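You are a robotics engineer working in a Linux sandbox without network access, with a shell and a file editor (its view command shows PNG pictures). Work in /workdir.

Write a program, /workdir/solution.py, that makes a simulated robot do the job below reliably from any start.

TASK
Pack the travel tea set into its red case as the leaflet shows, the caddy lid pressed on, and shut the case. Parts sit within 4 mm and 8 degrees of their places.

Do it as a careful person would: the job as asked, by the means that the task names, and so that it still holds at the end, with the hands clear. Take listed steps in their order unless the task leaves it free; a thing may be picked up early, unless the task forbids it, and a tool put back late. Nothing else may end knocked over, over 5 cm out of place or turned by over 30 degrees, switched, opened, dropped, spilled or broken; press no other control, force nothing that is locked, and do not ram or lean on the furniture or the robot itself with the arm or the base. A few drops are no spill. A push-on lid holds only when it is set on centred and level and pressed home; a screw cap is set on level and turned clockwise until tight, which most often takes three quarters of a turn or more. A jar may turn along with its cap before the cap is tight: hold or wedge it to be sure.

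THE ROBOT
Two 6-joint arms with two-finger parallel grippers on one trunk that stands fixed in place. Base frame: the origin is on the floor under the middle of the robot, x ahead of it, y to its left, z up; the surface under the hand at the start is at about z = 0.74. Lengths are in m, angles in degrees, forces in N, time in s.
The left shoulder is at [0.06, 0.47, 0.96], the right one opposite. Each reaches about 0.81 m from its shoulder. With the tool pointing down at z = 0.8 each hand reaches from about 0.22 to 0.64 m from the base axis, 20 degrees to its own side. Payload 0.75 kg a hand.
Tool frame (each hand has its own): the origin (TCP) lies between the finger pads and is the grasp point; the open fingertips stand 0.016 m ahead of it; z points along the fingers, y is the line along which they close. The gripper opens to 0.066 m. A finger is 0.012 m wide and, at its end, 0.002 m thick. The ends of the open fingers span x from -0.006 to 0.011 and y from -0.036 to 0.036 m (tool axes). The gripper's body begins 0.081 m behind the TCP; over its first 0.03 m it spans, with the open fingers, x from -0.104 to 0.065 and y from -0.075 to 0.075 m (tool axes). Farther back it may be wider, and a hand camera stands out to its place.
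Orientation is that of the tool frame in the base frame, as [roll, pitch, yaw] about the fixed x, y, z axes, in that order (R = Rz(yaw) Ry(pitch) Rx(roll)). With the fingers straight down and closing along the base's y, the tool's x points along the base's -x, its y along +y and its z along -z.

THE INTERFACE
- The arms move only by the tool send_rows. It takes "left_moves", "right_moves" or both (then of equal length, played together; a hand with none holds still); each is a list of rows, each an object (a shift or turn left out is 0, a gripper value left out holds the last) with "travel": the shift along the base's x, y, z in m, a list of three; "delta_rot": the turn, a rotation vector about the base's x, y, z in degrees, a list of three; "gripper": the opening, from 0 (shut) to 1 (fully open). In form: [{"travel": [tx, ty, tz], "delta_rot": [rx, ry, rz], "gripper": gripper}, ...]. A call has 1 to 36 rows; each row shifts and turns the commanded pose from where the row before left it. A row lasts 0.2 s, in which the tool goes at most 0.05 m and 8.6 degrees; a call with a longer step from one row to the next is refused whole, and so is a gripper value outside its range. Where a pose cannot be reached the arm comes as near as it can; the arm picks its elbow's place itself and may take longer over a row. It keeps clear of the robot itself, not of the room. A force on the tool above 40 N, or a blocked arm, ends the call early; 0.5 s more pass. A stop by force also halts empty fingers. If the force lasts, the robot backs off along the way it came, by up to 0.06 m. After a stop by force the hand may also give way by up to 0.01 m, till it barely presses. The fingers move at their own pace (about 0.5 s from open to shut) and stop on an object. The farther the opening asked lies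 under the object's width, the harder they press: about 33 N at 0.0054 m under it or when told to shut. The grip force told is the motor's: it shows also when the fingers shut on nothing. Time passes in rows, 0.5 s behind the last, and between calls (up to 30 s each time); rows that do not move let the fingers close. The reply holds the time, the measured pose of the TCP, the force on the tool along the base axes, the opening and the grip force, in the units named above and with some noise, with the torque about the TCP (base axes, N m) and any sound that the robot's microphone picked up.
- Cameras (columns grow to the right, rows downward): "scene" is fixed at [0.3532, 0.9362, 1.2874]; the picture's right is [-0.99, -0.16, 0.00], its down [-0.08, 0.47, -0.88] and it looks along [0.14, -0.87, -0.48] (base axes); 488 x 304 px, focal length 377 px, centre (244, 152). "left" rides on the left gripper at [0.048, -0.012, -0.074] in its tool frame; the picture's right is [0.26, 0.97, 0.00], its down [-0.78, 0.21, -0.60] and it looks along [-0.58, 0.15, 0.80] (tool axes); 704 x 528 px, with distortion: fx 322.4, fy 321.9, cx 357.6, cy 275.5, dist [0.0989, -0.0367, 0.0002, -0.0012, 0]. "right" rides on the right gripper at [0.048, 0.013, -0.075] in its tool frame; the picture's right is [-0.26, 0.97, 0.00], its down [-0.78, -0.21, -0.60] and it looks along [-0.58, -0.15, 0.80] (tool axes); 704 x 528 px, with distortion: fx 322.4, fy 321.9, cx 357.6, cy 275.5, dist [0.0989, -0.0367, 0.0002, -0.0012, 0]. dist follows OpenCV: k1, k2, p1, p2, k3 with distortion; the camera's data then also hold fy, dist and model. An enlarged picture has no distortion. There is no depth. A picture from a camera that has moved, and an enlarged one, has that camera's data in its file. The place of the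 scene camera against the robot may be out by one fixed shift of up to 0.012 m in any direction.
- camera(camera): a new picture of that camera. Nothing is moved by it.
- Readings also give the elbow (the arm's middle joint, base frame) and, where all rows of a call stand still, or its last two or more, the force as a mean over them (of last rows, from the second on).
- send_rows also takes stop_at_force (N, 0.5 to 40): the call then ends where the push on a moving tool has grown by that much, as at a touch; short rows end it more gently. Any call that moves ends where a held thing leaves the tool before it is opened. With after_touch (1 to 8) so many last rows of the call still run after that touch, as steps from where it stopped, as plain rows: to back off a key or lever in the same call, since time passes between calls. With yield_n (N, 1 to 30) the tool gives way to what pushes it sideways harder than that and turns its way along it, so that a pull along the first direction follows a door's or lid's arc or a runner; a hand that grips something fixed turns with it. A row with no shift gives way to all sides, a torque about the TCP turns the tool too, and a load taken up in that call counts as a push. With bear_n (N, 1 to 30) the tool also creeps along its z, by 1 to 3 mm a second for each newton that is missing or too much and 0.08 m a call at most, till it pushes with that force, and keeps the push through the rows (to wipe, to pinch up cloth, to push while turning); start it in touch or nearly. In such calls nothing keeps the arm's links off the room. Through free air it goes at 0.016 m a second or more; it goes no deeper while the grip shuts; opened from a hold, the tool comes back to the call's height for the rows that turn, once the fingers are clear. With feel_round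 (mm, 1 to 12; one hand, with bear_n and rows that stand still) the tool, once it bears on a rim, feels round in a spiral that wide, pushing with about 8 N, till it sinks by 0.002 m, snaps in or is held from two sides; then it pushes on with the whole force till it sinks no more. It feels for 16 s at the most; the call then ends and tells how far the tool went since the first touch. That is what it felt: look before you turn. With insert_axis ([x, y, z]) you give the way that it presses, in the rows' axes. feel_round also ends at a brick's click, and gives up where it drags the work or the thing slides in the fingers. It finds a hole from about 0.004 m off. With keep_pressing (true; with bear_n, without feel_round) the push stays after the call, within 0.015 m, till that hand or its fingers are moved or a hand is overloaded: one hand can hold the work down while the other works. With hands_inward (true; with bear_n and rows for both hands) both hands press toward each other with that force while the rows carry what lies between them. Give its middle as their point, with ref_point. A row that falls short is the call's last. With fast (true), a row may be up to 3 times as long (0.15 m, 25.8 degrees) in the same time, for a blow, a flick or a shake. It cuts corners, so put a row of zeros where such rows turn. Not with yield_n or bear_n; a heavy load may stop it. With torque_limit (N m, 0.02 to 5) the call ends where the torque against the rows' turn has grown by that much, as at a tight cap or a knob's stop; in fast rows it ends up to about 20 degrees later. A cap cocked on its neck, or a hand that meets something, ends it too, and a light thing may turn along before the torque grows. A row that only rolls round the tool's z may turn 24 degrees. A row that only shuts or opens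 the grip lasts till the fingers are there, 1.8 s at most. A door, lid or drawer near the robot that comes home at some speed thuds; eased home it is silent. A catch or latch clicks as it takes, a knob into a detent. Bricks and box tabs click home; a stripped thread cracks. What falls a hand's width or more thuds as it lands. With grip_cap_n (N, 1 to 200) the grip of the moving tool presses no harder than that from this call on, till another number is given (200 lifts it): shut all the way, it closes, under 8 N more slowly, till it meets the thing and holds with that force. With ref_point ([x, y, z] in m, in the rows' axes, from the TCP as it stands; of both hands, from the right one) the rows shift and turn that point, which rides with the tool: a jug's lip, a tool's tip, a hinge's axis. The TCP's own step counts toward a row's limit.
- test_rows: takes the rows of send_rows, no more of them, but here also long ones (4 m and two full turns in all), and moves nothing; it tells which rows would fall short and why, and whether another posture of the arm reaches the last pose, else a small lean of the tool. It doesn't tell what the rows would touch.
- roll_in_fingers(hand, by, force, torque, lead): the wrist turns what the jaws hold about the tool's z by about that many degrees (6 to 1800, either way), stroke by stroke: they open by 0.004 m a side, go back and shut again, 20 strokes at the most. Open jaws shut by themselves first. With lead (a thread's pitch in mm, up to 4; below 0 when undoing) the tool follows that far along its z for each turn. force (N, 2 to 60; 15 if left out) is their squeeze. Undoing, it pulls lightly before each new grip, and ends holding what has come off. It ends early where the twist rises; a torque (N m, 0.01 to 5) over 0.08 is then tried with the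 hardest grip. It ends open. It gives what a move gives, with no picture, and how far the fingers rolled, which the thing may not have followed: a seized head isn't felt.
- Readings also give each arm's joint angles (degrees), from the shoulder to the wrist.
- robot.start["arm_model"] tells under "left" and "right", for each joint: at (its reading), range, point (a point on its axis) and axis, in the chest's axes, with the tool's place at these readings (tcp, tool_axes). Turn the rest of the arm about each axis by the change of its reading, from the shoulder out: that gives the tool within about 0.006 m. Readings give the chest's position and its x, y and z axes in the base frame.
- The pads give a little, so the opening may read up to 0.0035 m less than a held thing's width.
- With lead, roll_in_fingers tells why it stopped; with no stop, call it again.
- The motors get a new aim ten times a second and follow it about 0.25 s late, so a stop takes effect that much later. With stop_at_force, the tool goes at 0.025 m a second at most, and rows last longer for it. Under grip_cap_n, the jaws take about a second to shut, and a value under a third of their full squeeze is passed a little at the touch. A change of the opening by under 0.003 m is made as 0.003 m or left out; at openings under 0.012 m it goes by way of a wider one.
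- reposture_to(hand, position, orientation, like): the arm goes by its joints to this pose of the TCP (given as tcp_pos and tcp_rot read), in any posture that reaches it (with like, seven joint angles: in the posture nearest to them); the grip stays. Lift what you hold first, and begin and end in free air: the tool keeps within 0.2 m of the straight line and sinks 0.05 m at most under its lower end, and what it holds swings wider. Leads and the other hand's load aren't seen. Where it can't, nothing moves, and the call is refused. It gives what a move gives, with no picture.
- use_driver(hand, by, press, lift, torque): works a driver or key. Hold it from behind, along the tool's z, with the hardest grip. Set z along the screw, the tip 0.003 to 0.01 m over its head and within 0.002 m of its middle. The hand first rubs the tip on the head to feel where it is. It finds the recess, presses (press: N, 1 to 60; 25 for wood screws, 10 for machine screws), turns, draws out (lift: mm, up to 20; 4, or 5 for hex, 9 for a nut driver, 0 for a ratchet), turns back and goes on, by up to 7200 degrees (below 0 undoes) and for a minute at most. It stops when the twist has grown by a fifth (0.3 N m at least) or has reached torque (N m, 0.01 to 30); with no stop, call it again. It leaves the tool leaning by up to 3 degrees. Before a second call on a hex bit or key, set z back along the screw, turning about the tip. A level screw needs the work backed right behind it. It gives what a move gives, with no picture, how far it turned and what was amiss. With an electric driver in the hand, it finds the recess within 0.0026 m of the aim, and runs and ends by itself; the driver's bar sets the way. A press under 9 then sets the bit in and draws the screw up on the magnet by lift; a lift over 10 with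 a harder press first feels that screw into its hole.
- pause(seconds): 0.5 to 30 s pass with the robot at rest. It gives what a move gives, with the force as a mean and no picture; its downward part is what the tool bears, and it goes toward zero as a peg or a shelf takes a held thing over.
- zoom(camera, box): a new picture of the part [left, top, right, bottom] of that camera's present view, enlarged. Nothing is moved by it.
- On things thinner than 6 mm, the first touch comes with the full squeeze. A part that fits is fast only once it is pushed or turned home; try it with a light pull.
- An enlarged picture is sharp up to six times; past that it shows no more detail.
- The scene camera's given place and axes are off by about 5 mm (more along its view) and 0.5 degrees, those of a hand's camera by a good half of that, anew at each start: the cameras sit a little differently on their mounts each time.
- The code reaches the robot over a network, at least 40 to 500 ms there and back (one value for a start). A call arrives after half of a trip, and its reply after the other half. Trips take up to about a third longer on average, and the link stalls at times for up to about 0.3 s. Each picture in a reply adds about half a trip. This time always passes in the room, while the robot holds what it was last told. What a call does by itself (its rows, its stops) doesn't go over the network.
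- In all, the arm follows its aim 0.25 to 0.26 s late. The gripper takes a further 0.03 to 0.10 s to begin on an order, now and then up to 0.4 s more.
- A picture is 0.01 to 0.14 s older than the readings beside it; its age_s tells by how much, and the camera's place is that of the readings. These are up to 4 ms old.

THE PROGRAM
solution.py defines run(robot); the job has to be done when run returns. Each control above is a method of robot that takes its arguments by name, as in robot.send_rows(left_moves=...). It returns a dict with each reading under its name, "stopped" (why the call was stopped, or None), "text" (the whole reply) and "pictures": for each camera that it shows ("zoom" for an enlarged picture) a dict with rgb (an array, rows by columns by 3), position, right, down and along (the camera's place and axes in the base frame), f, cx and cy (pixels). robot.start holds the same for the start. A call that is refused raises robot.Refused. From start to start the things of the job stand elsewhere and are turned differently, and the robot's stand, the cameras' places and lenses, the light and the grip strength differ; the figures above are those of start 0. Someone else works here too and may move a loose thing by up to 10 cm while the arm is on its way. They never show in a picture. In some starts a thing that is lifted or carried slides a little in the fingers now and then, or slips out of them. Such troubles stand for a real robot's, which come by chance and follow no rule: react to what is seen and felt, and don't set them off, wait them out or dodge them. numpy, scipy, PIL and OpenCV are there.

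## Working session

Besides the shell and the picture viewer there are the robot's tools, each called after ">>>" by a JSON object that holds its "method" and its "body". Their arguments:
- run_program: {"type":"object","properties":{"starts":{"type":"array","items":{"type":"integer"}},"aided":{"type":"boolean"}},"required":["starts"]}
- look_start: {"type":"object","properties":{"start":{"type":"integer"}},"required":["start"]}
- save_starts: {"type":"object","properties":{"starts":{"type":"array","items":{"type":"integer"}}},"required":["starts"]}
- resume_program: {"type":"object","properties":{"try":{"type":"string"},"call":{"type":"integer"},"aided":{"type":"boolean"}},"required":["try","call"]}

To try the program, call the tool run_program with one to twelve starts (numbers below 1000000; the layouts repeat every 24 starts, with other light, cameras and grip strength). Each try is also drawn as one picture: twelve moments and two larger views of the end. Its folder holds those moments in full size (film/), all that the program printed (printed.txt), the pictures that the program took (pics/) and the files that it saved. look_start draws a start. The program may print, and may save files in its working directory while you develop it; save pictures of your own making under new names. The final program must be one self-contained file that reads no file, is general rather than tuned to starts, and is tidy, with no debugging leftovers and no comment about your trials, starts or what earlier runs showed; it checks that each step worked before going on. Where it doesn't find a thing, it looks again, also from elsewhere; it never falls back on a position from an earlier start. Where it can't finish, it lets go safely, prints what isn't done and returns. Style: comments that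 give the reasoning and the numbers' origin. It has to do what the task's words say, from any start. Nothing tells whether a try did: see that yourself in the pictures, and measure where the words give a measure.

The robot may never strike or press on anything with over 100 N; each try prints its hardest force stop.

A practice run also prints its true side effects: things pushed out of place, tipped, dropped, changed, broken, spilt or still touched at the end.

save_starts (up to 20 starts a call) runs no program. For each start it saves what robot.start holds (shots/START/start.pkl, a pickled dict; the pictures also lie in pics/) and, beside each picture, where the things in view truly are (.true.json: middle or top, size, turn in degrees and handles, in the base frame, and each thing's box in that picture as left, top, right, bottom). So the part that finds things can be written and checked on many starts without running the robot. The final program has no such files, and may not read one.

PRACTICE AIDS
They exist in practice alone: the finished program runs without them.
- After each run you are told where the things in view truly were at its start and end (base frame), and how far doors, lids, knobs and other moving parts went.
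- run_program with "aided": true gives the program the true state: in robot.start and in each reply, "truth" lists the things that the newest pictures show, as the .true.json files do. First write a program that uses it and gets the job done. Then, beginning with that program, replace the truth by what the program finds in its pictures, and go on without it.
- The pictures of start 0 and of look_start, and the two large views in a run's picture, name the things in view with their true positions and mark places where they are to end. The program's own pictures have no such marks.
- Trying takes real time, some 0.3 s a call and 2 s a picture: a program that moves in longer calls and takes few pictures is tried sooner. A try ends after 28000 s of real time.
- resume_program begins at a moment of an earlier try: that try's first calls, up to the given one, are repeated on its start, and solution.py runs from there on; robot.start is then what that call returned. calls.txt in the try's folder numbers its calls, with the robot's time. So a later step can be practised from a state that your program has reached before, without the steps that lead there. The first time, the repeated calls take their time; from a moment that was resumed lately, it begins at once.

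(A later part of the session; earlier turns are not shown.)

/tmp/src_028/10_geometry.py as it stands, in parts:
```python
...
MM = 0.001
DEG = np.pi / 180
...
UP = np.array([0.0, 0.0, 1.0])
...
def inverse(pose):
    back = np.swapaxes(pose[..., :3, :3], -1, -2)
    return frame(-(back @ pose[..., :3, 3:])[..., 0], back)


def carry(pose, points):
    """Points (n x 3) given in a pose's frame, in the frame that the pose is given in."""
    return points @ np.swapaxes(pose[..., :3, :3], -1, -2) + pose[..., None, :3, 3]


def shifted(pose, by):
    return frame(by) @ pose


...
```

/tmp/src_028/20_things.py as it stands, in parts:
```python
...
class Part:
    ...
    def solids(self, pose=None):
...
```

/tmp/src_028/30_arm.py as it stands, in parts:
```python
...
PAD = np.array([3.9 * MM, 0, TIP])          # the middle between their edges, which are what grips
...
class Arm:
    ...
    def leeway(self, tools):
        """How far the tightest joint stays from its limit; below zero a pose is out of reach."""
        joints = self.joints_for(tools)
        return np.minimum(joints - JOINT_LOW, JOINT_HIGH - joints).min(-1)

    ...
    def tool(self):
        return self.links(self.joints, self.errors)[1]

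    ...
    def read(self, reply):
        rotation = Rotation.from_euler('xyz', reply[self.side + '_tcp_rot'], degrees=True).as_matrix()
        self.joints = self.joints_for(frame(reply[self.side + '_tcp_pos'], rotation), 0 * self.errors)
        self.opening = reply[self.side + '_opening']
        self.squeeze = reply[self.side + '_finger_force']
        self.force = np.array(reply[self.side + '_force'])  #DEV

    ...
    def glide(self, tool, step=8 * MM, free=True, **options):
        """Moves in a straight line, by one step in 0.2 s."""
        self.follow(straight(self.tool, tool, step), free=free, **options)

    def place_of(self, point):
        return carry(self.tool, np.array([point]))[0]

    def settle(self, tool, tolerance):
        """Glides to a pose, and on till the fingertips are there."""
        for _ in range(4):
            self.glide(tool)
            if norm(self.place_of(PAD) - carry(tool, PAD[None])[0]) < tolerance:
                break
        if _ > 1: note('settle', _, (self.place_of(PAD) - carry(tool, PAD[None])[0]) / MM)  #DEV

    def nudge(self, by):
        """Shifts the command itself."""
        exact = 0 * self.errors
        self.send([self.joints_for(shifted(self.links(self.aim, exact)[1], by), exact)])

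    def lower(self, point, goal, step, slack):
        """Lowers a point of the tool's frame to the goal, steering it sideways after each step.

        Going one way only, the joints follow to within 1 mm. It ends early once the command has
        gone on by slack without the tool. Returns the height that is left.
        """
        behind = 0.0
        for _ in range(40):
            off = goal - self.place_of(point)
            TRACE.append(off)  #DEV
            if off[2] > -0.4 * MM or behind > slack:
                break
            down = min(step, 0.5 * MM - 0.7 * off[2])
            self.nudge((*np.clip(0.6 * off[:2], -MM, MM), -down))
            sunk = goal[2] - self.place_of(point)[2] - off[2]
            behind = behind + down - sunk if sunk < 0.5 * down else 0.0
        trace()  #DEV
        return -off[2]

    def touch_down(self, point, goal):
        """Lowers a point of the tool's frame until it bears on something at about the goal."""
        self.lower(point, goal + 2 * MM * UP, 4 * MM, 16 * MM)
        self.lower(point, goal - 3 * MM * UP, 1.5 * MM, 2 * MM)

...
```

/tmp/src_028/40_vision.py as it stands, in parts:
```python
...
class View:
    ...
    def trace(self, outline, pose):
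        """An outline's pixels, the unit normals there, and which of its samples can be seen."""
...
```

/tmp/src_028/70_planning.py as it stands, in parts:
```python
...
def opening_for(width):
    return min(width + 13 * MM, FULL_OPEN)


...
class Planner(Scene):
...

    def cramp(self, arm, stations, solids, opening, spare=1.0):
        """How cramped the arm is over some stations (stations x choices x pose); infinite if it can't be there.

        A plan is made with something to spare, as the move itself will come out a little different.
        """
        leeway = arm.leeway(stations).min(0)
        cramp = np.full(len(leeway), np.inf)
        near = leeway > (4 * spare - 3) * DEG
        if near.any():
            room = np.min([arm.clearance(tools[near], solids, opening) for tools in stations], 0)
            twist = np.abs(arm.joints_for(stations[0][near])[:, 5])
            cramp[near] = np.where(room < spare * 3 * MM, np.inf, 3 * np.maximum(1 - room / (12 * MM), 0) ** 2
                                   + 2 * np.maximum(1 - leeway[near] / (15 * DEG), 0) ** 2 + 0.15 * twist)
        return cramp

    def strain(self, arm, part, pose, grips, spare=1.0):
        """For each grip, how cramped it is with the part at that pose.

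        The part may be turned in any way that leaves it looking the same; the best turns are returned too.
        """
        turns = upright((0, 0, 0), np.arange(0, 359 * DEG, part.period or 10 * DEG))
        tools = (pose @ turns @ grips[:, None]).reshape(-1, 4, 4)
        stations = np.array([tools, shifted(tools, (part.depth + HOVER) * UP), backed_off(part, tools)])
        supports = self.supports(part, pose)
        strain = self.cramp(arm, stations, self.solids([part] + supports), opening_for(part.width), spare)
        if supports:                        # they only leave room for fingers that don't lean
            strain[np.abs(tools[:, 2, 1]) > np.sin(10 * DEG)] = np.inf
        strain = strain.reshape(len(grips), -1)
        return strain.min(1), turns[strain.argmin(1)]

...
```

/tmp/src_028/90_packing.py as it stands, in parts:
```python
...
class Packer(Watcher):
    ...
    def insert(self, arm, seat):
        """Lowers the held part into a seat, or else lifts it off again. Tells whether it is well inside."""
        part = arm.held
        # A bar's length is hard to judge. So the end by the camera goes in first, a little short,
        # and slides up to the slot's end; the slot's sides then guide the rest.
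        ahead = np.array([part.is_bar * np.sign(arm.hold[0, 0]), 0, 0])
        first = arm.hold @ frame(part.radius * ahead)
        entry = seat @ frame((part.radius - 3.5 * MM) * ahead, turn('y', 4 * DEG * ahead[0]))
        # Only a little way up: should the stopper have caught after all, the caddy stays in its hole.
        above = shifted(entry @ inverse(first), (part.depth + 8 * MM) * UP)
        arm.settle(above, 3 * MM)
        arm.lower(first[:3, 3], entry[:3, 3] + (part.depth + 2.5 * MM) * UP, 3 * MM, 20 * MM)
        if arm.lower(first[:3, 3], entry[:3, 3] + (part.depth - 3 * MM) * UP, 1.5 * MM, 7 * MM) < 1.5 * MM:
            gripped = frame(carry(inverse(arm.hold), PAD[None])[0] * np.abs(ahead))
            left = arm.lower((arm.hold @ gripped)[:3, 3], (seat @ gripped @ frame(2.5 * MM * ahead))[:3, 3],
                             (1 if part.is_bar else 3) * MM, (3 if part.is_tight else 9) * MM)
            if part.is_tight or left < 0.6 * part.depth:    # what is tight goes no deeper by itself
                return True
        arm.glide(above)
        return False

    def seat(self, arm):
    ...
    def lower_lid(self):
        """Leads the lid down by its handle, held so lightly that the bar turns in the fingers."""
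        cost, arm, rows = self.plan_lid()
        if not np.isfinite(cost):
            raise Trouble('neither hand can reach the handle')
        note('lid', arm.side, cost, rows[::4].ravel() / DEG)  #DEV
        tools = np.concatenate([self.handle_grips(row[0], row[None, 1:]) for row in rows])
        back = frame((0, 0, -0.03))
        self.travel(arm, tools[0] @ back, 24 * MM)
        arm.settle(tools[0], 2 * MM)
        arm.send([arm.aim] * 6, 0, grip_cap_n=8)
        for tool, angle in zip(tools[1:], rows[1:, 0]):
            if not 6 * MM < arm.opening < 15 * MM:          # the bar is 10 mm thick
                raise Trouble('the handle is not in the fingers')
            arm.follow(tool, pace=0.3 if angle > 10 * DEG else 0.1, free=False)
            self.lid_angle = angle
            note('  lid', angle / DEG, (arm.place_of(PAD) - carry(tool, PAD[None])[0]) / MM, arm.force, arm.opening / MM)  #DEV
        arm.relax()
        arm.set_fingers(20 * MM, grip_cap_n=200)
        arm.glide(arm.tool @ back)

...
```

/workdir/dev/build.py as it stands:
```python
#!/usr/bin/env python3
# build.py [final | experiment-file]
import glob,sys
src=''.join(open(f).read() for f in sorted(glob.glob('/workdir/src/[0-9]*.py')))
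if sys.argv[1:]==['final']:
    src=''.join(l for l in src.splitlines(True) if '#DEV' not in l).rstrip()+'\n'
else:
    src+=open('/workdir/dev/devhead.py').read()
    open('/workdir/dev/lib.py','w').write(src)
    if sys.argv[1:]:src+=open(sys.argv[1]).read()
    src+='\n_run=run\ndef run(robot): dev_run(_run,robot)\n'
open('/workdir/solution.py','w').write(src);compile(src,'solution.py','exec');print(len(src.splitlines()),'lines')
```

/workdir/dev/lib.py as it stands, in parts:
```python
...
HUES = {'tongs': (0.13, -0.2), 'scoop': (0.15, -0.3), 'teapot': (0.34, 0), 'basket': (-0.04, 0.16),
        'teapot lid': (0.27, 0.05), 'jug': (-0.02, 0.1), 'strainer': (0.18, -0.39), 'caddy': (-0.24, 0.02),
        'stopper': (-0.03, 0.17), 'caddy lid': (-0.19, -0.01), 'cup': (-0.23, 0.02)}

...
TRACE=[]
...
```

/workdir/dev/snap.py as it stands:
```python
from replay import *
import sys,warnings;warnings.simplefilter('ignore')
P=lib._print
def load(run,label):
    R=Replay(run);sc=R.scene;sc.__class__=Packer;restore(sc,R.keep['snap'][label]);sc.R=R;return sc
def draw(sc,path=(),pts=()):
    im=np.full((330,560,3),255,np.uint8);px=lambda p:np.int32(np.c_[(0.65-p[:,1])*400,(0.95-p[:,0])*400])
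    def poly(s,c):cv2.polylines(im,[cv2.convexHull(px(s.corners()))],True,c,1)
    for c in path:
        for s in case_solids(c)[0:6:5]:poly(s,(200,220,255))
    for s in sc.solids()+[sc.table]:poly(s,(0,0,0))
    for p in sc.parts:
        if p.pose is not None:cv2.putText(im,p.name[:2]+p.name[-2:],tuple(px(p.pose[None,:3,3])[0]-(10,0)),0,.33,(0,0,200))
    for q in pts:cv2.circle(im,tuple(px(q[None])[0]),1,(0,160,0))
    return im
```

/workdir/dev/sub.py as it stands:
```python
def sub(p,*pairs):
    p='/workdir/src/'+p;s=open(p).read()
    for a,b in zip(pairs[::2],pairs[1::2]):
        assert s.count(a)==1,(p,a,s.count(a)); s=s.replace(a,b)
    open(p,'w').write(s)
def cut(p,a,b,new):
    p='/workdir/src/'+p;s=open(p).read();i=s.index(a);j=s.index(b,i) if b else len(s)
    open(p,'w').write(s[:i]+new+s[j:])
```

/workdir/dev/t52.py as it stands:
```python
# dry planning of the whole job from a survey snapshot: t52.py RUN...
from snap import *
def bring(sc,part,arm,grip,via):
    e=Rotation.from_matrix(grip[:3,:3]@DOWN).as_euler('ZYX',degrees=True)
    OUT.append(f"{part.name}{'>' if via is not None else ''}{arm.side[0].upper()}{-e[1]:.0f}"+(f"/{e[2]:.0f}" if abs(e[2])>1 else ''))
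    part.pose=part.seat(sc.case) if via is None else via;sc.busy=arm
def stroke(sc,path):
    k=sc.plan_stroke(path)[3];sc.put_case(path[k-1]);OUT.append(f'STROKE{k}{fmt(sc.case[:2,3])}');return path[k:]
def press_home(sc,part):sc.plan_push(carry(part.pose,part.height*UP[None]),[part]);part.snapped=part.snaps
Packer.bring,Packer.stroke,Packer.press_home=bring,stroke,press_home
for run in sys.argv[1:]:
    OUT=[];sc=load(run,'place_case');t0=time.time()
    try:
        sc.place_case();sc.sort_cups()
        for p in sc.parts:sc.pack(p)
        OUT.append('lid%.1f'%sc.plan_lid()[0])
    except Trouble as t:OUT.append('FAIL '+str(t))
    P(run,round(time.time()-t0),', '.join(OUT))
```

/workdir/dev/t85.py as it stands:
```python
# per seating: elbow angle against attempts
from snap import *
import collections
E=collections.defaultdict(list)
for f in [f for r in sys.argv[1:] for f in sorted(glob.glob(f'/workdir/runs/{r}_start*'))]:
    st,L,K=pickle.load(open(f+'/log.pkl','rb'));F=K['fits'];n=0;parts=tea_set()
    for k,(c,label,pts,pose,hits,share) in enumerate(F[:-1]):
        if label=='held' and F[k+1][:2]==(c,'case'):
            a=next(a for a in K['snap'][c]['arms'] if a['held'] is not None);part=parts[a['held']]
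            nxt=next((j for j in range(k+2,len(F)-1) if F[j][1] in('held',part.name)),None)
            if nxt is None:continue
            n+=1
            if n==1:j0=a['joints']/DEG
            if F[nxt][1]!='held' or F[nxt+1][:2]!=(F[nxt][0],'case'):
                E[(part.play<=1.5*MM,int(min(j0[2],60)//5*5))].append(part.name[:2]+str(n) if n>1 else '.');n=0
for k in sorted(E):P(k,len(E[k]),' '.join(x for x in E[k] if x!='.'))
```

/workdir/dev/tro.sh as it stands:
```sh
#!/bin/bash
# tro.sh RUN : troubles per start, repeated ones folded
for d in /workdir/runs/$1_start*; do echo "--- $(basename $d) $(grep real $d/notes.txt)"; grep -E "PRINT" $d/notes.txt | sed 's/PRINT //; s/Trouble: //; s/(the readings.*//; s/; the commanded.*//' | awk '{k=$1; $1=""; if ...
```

```bash
cd /workdir/dev && python3 - <<'E'
from sub import *
cut('30_arm.py','    def lower(self','    def touch_down','''    def creep(self, point, goal, step, slack, way=-UP):
        """Takes a point of the tool's frame down to the goal, or along another way, steering it after each step.

        Going one way only, the joints follow to within 1 mm. It ends early once the command has
        gone on by slack without the tool. Returns how far there is still to go.
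        """
        behind = 0.0
        for _ in range(40):
            off = goal - self.place_of(point)
            left = off @ way
            TRACE.append(off)  #DEV
            if left < 0.4 * MM or behind > slack:
                break
            onward = min(step, 0.5 * MM + 0.7 * left)
            self.nudge(onward * way + np.clip(0.6 * (off - left * way), -MM, MM))
            gone = left - (goal - self.place_of(point)) @ way
            behind = behind + onward - gone if gone < 0.5 * onward else 0.0
        trace()  #DEV
        return left

''')
cut('90_packing.py','        # Only a little way up','        arm.glide(above)','''        inside, onward = entry[:3, 3] + (part.depth - 3 * MM) * UP, seat[:3, :3] @ ahead
        # Only a little way up: should the stopper have caught after all, the caddy stays in its hole.
        above = shifted(entry @ inverse(first), (part.depth + 8 * MM) * UP)
        arm.settle(above, 3 * MM)
        arm.lower(first[:3, 3], inside + 5.5 * MM * UP, 3 * MM, 20 * MM)
        if arm.lower(first[:3, 3], inside, 1.5 * MM, 7 * MM) < 1.5 * MM:
            if part.is_bar:
                arm.lower(first[:3, 3], inside + 5.5 * MM * onward, 2 * MM, 7 * MM, onward)
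            gripped = carry(inverse(arm.hold), PAD[None]) * np.abs(ahead)
            left = arm.lower(carry(arm.hold, gripped)[0], carry(seat, gripped + MM * ahead)[0],
                             3 * MM, (3 if part.is_tight else 9) * MM)
            if part.is_tight or left < 0.6 * part.depth:    # what is tight goes no deeper by itself
                return True
''')
sub('90_packing.py','''            if not 6 * MM < arm.opening < 15 * MM:          # the bar is 10 mm thick
''','''            if not 3 * MM < arm.opening < 15 * MM:          # the bar is 10 mm thick, and the pads give
''')
sub('70_planning.py','''    def cramp(self, arm, stations, solids, opening, spare=1.0):
''','''    def cramp(self, arm, stations, solids, opening, spare=1.0, fine=False):
''','''        A plan is made with something to spare, as the move itself will come out a little different.
''','''        A plan is made with something to spare, as the move itself will come out a little different.
        For fine work it counts more that the arm isn't stretched, for then it moves in jerks.
''','''            cramp[near] = np.where(room < spare * 3 * MM, np.inf, 3 * np.maximum(1 - room / (12 * MM), 0) ** 2
                                   + 2 * np.maximum(1 - leeway[near] / (15 * DEG), 0) ** 2 + 0.15 * twist)
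''','''            stretch = np.maximum(1 - leeway[near] / (15 * DEG), 0)
            cramp[near] = np.where(room < spare * 3 * MM, np.inf, 3 * np.maximum(1 - room / (12 * MM), 0) ** 2
                                   + (6 if fine else 2) * stretch ** 2 + 0.15 * twist)
''','''self.solids([part] + supports), opening_for(part.width), spare)''','''self.solids([part] + supports), opening_for(part.width),
                            spare, fine=bool(supports))''')
import re
for f in('30_arm.py','90_packing.py'):
    p='/workdir/src/'+f;s=open(p).read();s=re.sub(r'(arm|self)\.lower\(',r'\1.creep(',s);open(p,'w').write(s)
E
python3 build.py; grep -n "lower(" ../src/*.py; python3 t85.py 026 028 025; sed -n 1,40p ../runs/028_start27/notes.txt | grep -c . ; ./n.sh 028_start27 560 700 "plan|Trouble|STOP" 170; ./n.sh 028_start39 540 700 "plan|Trouble|STOP" 170
```

```text
2444 lines
(False, 20) 3 ju4 ju2
(False, 25) 8 ju2
(False, 30) 23 ju3 st2 st2 te2 te3 te3 te3 te3
(False, 35) 17 ju2 cu3
(False, 40) 25 st2 ju2 te2 ba2
(False, 45) 11 cu2 ju3
(False, 50) 5 st3
(False, 55) 6 
(False, 60) 76 ba2
(True, 15) 4 ca10 to2
(True, 20) 4 ca4 ca3
(True, 25) 11 st4 te2 ca2 st2
(True, 30) 22 te3 te2 to2 te2 to2 ca3 st2 st2 st2
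(True, 35) 16 to3 to2 te2 te2 te2
(True, 40) 15 to2 te2 to3 ca6 to2 to4
(True, 45) 7 ca2
(True, 50) 6 ca2 ca2
(True, 55) 9 ca5
(True, 60) 69 to7 ca2 ca2 to4
40
[568] plan caddy left cost=2.72 direct=2.72 grip=[0.,30.,0.] via=None
[628] STOPPED stopped in row 6 (left hand): the force on the tool passed its limit at 40 N (the readings are from after the stop); the commanded pose is now the measured 
[628] PRINT Trouble: the left arm: stopped in row 6 (left hand): the force on the tool passed its limit at 40 N (the readings are from after the stop); the commanded pose
[630] STOPPED stopped in row 3 (left hand): the force on the tool passed its limit at 50 N (the readings are from after the stop); the commanded pose is now the measured 
[631] STOPPED stopped in row 2 (left hand): the force on the tool passed its limit at 40 N (the readings are from after the stop); the commanded pose is now the measured 
[649] plan caddy right cost=2.06 direct=2.06 grip=[0.,40.,0.] via=None
[689] plan stopper left cost=2.93 direct=2.93 grip=[0.,-30.,0.] via=None
[655] PRINT Trouble: the caddy does not go into its seat 
[675] plan caddy left cost=3.55 direct=3.55 grip=[0.,45.,0.] via=None
```

```bash
cd /workdir/dev && ls ../runs | grep -E "^02[2-6]" | tr '\n' ' '; echo; (timeout 560 python3 t52.py 024_start0 026_start25 025_start2 028_start27 026_start28 026_start29 026_start30 026_start31 023_start8 026_start33 023_start10 025_start11 > /tmp/p1.txt 2>&1 &) ; timeout 560 python3 t52.py 023_start12 026_start37 026_start38 028_start39 026_start16 025_start17 025_start18 025_start19 025_start20 026_start45 025_start22 025_start23 > /tmp/p2.txt 2>&1; sleep 5; cat /tmp/p1.txt /tmp/p2.txt | sed 's/teapot lid/tl/g; s/caddy lid/cl/g; s/teapot/tp/g; s/strainer/sr/g; s/stopper/sp/g; s/basket/ba/g; s/cup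 /c/g; s/, / /g' | cut -c1-330
```

```text
022_start1 022_start14 022_start3 022_start4 022_start7 022_start9 023_start0 023_start10 023_start11 023_start12 023_start2 023_start5 023_start6 023_start8 024_start0 025_start11 025_start13 025_start15 025_start16 025_start17 025_start18 025_start19 025_start2 025_start20 025_start21 025_start22 025_start23 026_start16 026_start25 026_start27 026_start28 026_start29 026_start30 026_start31 026_start33 026_start37 026_start38 026_start39 026_start45 
[ WARN:0@0.269] global loadsave.cpp:275 findDecoder imread_('/workdir/runs/024_start0/pics/000_scene.png'): can't open/read file: check file path/integrity
Traceback (most recent call last):
  File "/workdir/dev/t52.py" line 12 in <module>
    OUT=[];sc=load(run,'place_case');t0=time.time()
              ~~~~^^^^^^^^^^^^^^^^^^
  File "/workdir/dev/snap.py" line 5 in load
    R=Replay(run);sc=R.scene;sc.__class__=Packer;restore(sc,R.keep['snap'][label]);sc.R=R;return sc
  File "/workdir/dev/replay.py" line 13 in __init__
    for c,p in s.start['pictures'].items(): p['rgb']=cv2.imread(f'{folder}/pics/000_{c}.png')[...,::-1].copy()
                                                     ~~~~~~~~~~~~~~~~~~~~~~~~~~~~~~~~~~~~~~~~^^^^^^^^^^
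TypeError: 'NoneType' object is not subscriptable
```

```bash
cd /workdir/dev && for d in ../runs/02[2-8]_*; do [ -f $d/pics/000_scene.png ] && grep -q "===== place_case" $d/notes.txt && echo -n "$(basename $d) "; done; echo; df -h /workdir | tail -1; ps aux | grep t52 | head -3; cat /tmp/p2.txt
```

```text
022_start1 022_start14 022_start3 022_start4 022_start7 022_start9 023_start0 023_start10 023_start11 023_start12 023_start2 023_start5 023_start6 023_start8 025_start11 025_start13 025_start15 025_start16 025_start17 025_start18 025_start19 025_start2 025_start20 025_start21 025_start22 025_start23 026_start16 026_start25 026_start27 026_start28 026_start29 026_start30 026_start31 026_start33 026_start37 026_start38 026_start39 026_start45 028_start27 028_start39 
/dev/vda        252G  5.6G   76G   7% /
agent    12229  0.0  0.0   4320  2680 ?        S    23:31   0:00 grep t52
```

```bash
cd /workdir/dev && export OMP_NUM_THREADS=1 OPENBLAS_NUM_THREADS=1; (timeout 1500 python3 -u t52.py 023_start0 026_start25 025_start2 028_start27 026_start28 026_start29 026_start30 026_start31 023_start8 026_start33 023_start10 025_start11 > /tmp/p1.txt 2>&1 &) ; (timeout 1500 python3 -u t52.py 023_start12 026_start37 026_start38 028_start39 026_start16 025_start17 025_start18 025_start19 025_start20 026_start45 025_start22 025_start23 > /tmp/p2.txt 2>&1 &); for i in $(seq 56); do sleep 10; pgrep -f "u t52.py 023" >/dev/null || break; done; cat > pp.sh <<'E'
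cat /tmp/p1.txt /tmp/p2.txt | sed 's/teapot lid/tl/g; s/caddy lid/cl/g; s/teapot/tp/g; s/strainer/sr/g; s/stopper/sp/g; s/basket/ba/g; s/cup /c/g; s/, / /g; s/_start/_/; s/STROKE/S/g' | cut -c1-300
E
bash pp.sh
```

```text
023_0 81 S6[0.4,-0.08] tongsL5 scoopR10 tpR-15 baL15 tlR-35 jugL30 srR10 caddyR40 sp>L-0 spR25 clR10 c1L10 c2L10 c3R-0 c4R-0 lid0.4
026_25 72 ba>L45 S5[0.46,-0.22] tongs>L10 tongsR10 scoopR5 tpR-0 baR15 tlR-35 jug>L10 jugR10 srR5 caddy>L10 caddyR10 sp>L30 spR-0 clR10 c1L35 c2R30 c3R20 c4R5 lid0.4
025_2 60 S11[0.4,-0.02] tongsL-0 scoopR10 tpR40 baL15 tlR30 jugL15 srR15 caddyL-30 spL35 clR10 c1L10 c2L10 c3R25 c4R10 lid0.5
028_27 53 tongsL10 scoop>R14/21 scoopR10 tpR40 baL10 tlR35 jugL20 srR20 caddyR45 spL35 clR10 c1L-0 c2L5 c3R10 c4R-0 lid0.5
026_28 43 tongsL5 scoopR5 tpR30 baL10 tlR30 jugL40 srR10 caddyR35 sp>L-0 spR25 clR-0 c1L-0 c2L5 c3R10 c4R-0 lid0.4
026_29 67 tp>R5 c1>L10 S14[0.38,-0.] tongsL5 scoopR5 tpR35 baL10 tlR30 jugL10 srR15 caddyL25 spL25 clR10 c1L10 c2L10 c3R35 c4R5 lid0.5
026_30 54 tongsL-5 scoop>R19/-21 scoopR15 tpR45 baL20 tlR-45 jugL25 srR25 caddyR45 spL-40 clR15 c1L10 c2L10 c3R10 c4R-0 lid0.6
026_31 56 tongs>L10 tongsL10 scoopR5 tpR55 baL20 tlR45 jug>L10 jugL35 srR25 caddyR20 spL-45 clR35 c1L-0 c2L10 c3R35 c4R10 lid0.5
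023_8 54 tongs>L10/15 tongsL25 scoop>R18/-26 scoopR10 tpR15 baL25 tlR15 jug>L10 jugR15 srR35 caddyR30 sp>L-0 spR15 clR10 c1L10 c2L30 c3R10 c4R10 lid0.4
023_12 47 tongs>L15 tongsL5 scoopR-0 tpR20 baL10 tlR20 jugL30 srR10 caddy>L10 caddyR40 spL45 clR10 c1L5 c2L5 c3R40 c4R10 lid0.4
026_37 68 ba>L10 c1>L-0 S10[0.38,-0.] tongsL-20 scoopR5 tpR35 baL10 tlR30 jugL10 srR15 caddyL25 spL30 clR-0 c1L-0 c2L10 c3R10 c4R5 lid0.5
026_38 110 tp>R10 ba>L10 caddy>L5 c3>L5 c4>R40 S36[0.42,-0.06] tongsL10 scoopR5 tpR35 baL15 tlR25 jugL35 srR10 caddy>L5 caddyR10 spL-45 clR5 c1L5 c2L5 c3R10 c4R-0 lid0.4
028_39 82 S33[0.4,-0.01] S12[0.38,-0.04] tongsL-0 scoopR5 tp>R-5 tpR25 baL10 tlR25 jugL20 srR30 caddyL-35 spL35 clR10 c1L10 c2L5 c3R10 c4R-0 lid0.4
026_16 47 tongsL5 scoopR15 tpR15 baL15 tlR15 jugL30 srR-0 caddy>L25 caddyR30 spL45 cl>R50 clR10 c1L10 c2L10 c3R-0 c4R10 lid0.4
025_17 107 tp>R45 caddy>L35 c4>L10 S12[0.55,-0.12] S18[0.5,-0.09] S21[0.46,-0.14] tongs>L10/10 tongsR30 scoopR20 tpR20 baL35 tlR15 jug>L10 jugR25 srR45 caddy>L10 caddyR25 sp>L40 spR20 clR10 c1L15 c2L30 c3R5 c4R10 lid0.4
025_18 45 tongsL-0 scoopR10 tp>R5 tpL20 baL20 tlR50 jugL30 srR35 caddy>L5 caddyR20 spL45 clR10 c1L10 c2L10 c3R35 c4R10 lid0.5
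025_19 43 tongsL30 scoopR-5 tpR25 baL30 tlR40 jug>L10 jugR25 srR10 caddyR35 sp>L-0 spR20 clR5 c1L10 c2L25 c3R-0 c4R10 lid0.4
```

```bash
cd /workdir/dev && for i in $(seq 56); do pgrep -f "u t52.py 023" >/dev/null || break; sleep 10; done; bash pp.sh | grep -E "^(026_33|023_10|025_11|025_2[0-3]|026_45)"
```

```text
026_33 49 tongsL10 scoopR5 tpR30 baL15 tlR25 jug>L5 jugL40 srR10 caddy>L10 caddyR25 sp>L-0 spR-0 clR10 c1L10 c2L10 c3R10 c4R-5 lid0.5
023_10 43 tongs>L10 tongsL30 scoopR5 tpR25 baL30 tlR-25 jug>L5 jugR15 srR15 caddyR30 sp>L-0 spR15 clR10 c1L10 c2L30 c3R10 c4R-0 lid0.4
025_11 44 tongs>L24/-16 tongsL5 scoopR10 tpR25 baL10 tlR25 jugL40 srR5 caddy>L10 caddyR25 spL45 clR-0 c1L10 c2L10 c3R10 c4R-5 lid0.4
025_20 15 tongsL10 scoopR5 tpR40 baL15 tlR30 jugL35 srR10 caddyR40 spR-0 clR5 c1L5 c2L10 c3R-0 c4R10 lid0.4
026_45 104 tp>R5 S8[0.38,-0.14] tongs>L10/-10 tongsL20 scoopR-5 tpR10 baL40 tlR-5 jug>L10 jugR15 srR10 caddy>L10 caddyR15 sp>L-0 spR10 clR-0 c1L10 c2L20 c3R5 c4R-5 lid0.4
025_22 32 tongsL-5 scoopR10 tpR40 baL25 tlR35 jugL20 srR15 caddy>L10 caddyR10 spL40 clR10 c1L10 c2L-0 c3R5 c4R-0 lid0.5
025_23 59 tongsL10 scoopR10 tp>R5 tpR55 baL10 tlR40 jugL20 srR40 caddyL45 spL-35 clR5 c1L10 c2L10 c3R10 c4R5 lid0.5
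```

```bash
cd /workdir && python3 dev/build.py && rm -rf /tmp/src_029 && cp -r src /tmp/src_029 && python3 -m pyflakes solution.py 2>&1 | head
```

```text
2444 lines
python3.13: No module named pyflakes
```

>>> {"method": "run_program", "body": {"starts": [28,24], "aided": true}}

```text
start 28: the program ran to its end; ended at 1286 s after 780 calls; force stops 0; side effects: none; picture: runs/029_start28/film.png
truly, at the start (base frame, m): tea case middle [0.41, -0.06, 0.756], turned -90.0 degrees; clay teapot middle [0.435, -0.472, 0.769], turned -164.0 degrees; infuser basket middle [0.527, 0.176, 0.762], turned 121.0 degrees; teapot lid middle [0.581, -0.265, 0.752], turned 152.0 degrees; porcelain jug middle [0.263, 0.16, 0.774], turned 84.0 degrees; brass strainer middle [0.341, -0.269, 0.752], turned 79.0 degrees; small tea caddy middle [0.346, 0.151, 0.77], turned 91.0 degrees; caddy stopper middle [0.44, 0.141, 0.75], turned 148.0 degrees; small tea cup middle [0.315, 0.362, 0.758], turned -157.0 degrees; small tea cup middle [0.36, 0.246, 0.758], turned 20.0 degrees; small tea cup middle [0.423, -0.309, 0.758], turned -15.0 degrees; small tea cup middle [0.325, -0.462, 0.758], turned 95.0 degrees; bamboo tongs middle [0.448, 0.31, 0.748], turned -102.0 degrees; bamboo scoop middle [0.552, -0.426, 0.748], turned 40.0 degrees; caddy lid middle [0.292, -0.383, 0.756], turned -122.0 degrees; tea case lid middle [0.603, -0.06, 0.874], turned to 102.0 degrees (shut 0.0, open 102.0)
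truly, at the end (base frame, m): tea case middle [0.408, -0.051, 0.756], turned -92.0 degrees; clay teapot middle [0.462, 0.046, 0.783], turned -92.0 degrees; infuser basket middle [0.47, 0.046, 0.798], turned 101.0 degrees; teapot lid middle [0.471, 0.047, 0.826], turned 146.0 degrees; porcelain jug middle [0.46, -0.046, 0.787], turned -91.0 degrees; brass strainer middle [0.466, -0.046, 0.818], turned 51.0 degrees; small tea caddy middle [0.463, -0.137, 0.784], turned 99.0 degrees; small tea cup middle [0.348, 0.058, 0.772], turned 172.0 degrees; small tea cup middle [0.345, -0.014, 0.772], turned -2.0 degrees; small tea cup middle [0.343, -0.085, 0.772], turned 3.0 degrees; bamboo tongs middle [0.405, 0.008, 0.771], turned -92.0 degrees; bamboo scoop middle [0.403, -0.141, 0.771], turned 88.0 degrees; caddy lid middle [0.463, -0.137, 0.818], turned -94.0 degrees; tea case lid middle [0.405, -0.051, 0.829], turned to -0.0 degrees (shut 0.0, open 102.0)
truly, parts that move: tea case lid turns from 0 (shut) to 102 (open) degrees: 102 at the start, -0 to 102 on the way, -0 at the end
The tea set is packed and the case is shut.

start 24: the program ran to its end; ended at 1184 s after 849 calls; force stops 0; side effects: none; picture: runs/029_start24/film.png
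truly, at the start (base frame, m): tea case middle [0.438, -0.104, 0.756], turned -96.0 degrees; clay teapot middle [0.518, -0.385, 0.769], turned 83.0 degrees; infuser basket middle [0.633, 0.264, 0.762], turned -30.0 degrees; porcelain jug middle [0.423, 0.277, 0.774], turned -10.0 degrees; brass strainer middle [0.537, -0.533, 0.752], turned -65.0 degrees; small tea caddy middle [0.355, 0.192, 0.77], turned 179.0 degrees; caddy stopper middle [0.554, 0.441, 0.75], turned -139.0 degrees; small tea cup middle [0.529, 0.155, 0.758], turned -111.0 degrees; small tea cup middle [0.538, 0.291, 0.758], turned -4.0 degrees; small tea cup middle [0.403, -0.448, 0.758], turned 43.0 degrees; small tea cup middle [0.362, -0.351, 0.758], turned 74.0 degrees; bamboo tongs middle [0.412, 0.387, 0.748], turned -5.0 degrees; bamboo scoop middle [0.639, -0.421, 0.748], turned 52.0 degrees; caddy lid middle [0.336, -0.537, 0.756], turned 107.0 degrees; tea case lid middle [0.631, -0.123, 0.874], turned to 102.0 degrees (shut 0.0, open 102.0)
truly, at the end (base frame, m): tea case middle [0.406, -0.068, 0.756], turned -91.0 degrees; clay teapot middle [0.458, 0.029, 0.783], turned -88.0 degrees; infuser basket middle [0.466, 0.029, 0.798], turned -61.0 degrees; teapot lid middle [0.467, 0.029, 0.826], turned -9.0 degrees; porcelain jug middle [0.46, -0.064, 0.787], turned -91.0 degrees; brass strainer middle [0.465, -0.064, 0.818], turned -10.0 degrees; small tea caddy middle [0.463, -0.154, 0.784], turned 118.0 degrees; small tea cup middle [0.342, -0.032, 0.772], turned -151.0 degrees; small tea cup middle [0.344, 0.04, 0.772], turned -45.0 degrees; small tea cup middle [0.341, -0.177, 0.772], turned 83.0 degrees; small tea cup middle [0.34, -0.104, 0.772], turned 99.0 degrees;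 bamboo tongs middle [0.403, -0.01, 0.771], turned -91.0 degrees; bamboo scoop middle [0.402, -0.159, 0.771], turned 90.0 degrees; caddy lid middle [0.463, -0.154, 0.818], turned 170.0 degrees; tea case lid middle [0.404, -0.068, 0.829], turned to -0.0 degrees (shut 0.0, open 102.0)
truly, parts that move: tea case lid turns from 0 (shut) to 102 (open) degrees: 102 at the start, -0 to 102 on the way, -0 at the end
The tea set is packed and the case is shut.
```

```bash
cd /workdir/dev; ls ../runs/029_start28 ../runs/029_start28/film; python3 fin.py 029; ./tro.sh 029; for s in 28 24; do grep -E "above (tongs|scoop)" ../runs/029_start$s/notes.txt; done; python3 t85.py 029
```

```text
../runs/029_start28:
calls.txt
film
film.png
log.pkl
notes.txt
pics
printed.txt
solution.py

../runs/029_start28/film:
00_0s.png
01_44s.png
02_81s.png
03_136s.png
04_224s.png
05_316s.png
06_435s.png
07_601s.png
08_828s.png
09_967s.png
10_1131s.png
11_1286s.png
029_24 14 parts; worst cup 4 2.5 mm, teapot 3 deg calls 849 snap click takes 15 troubles 0
029_28 14 parts; worst teapot lid 2.8 mm, jug 1 deg calls 780 snap click takes 16 troubles 1
--- 029_start24 [849] real 1737.39 cpu 143.09 
[847]  The tea set is packed and the case is shut. x1
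--- 029_start28 [780] real 1767.15 cpu 115.24 
[451]  the stopper is not where it was x1
[778]  The tea set is packed and the case is shut. x1
[116] above tongs 0.43 0.06 -89.49 [-90.] 
[160] above scoop 0.49 -0.06 -89.53 [90.] 
[171] above tongs 0.31 0.03 -89.92 [-90.] 
[225] above scoop 0.34 0.35 -89.15 [91.] 
(False, 30) 1 
(False, 35) 3 
(False, 40) 2 
(False, 45) 2 
(False, 50) 2 
(False, 60) 6 
(True, 35) 1 to2
(True, 40) 1 
(True, 45) 2 
(True, 50) 1 
(True, 60) 7 ca2
```

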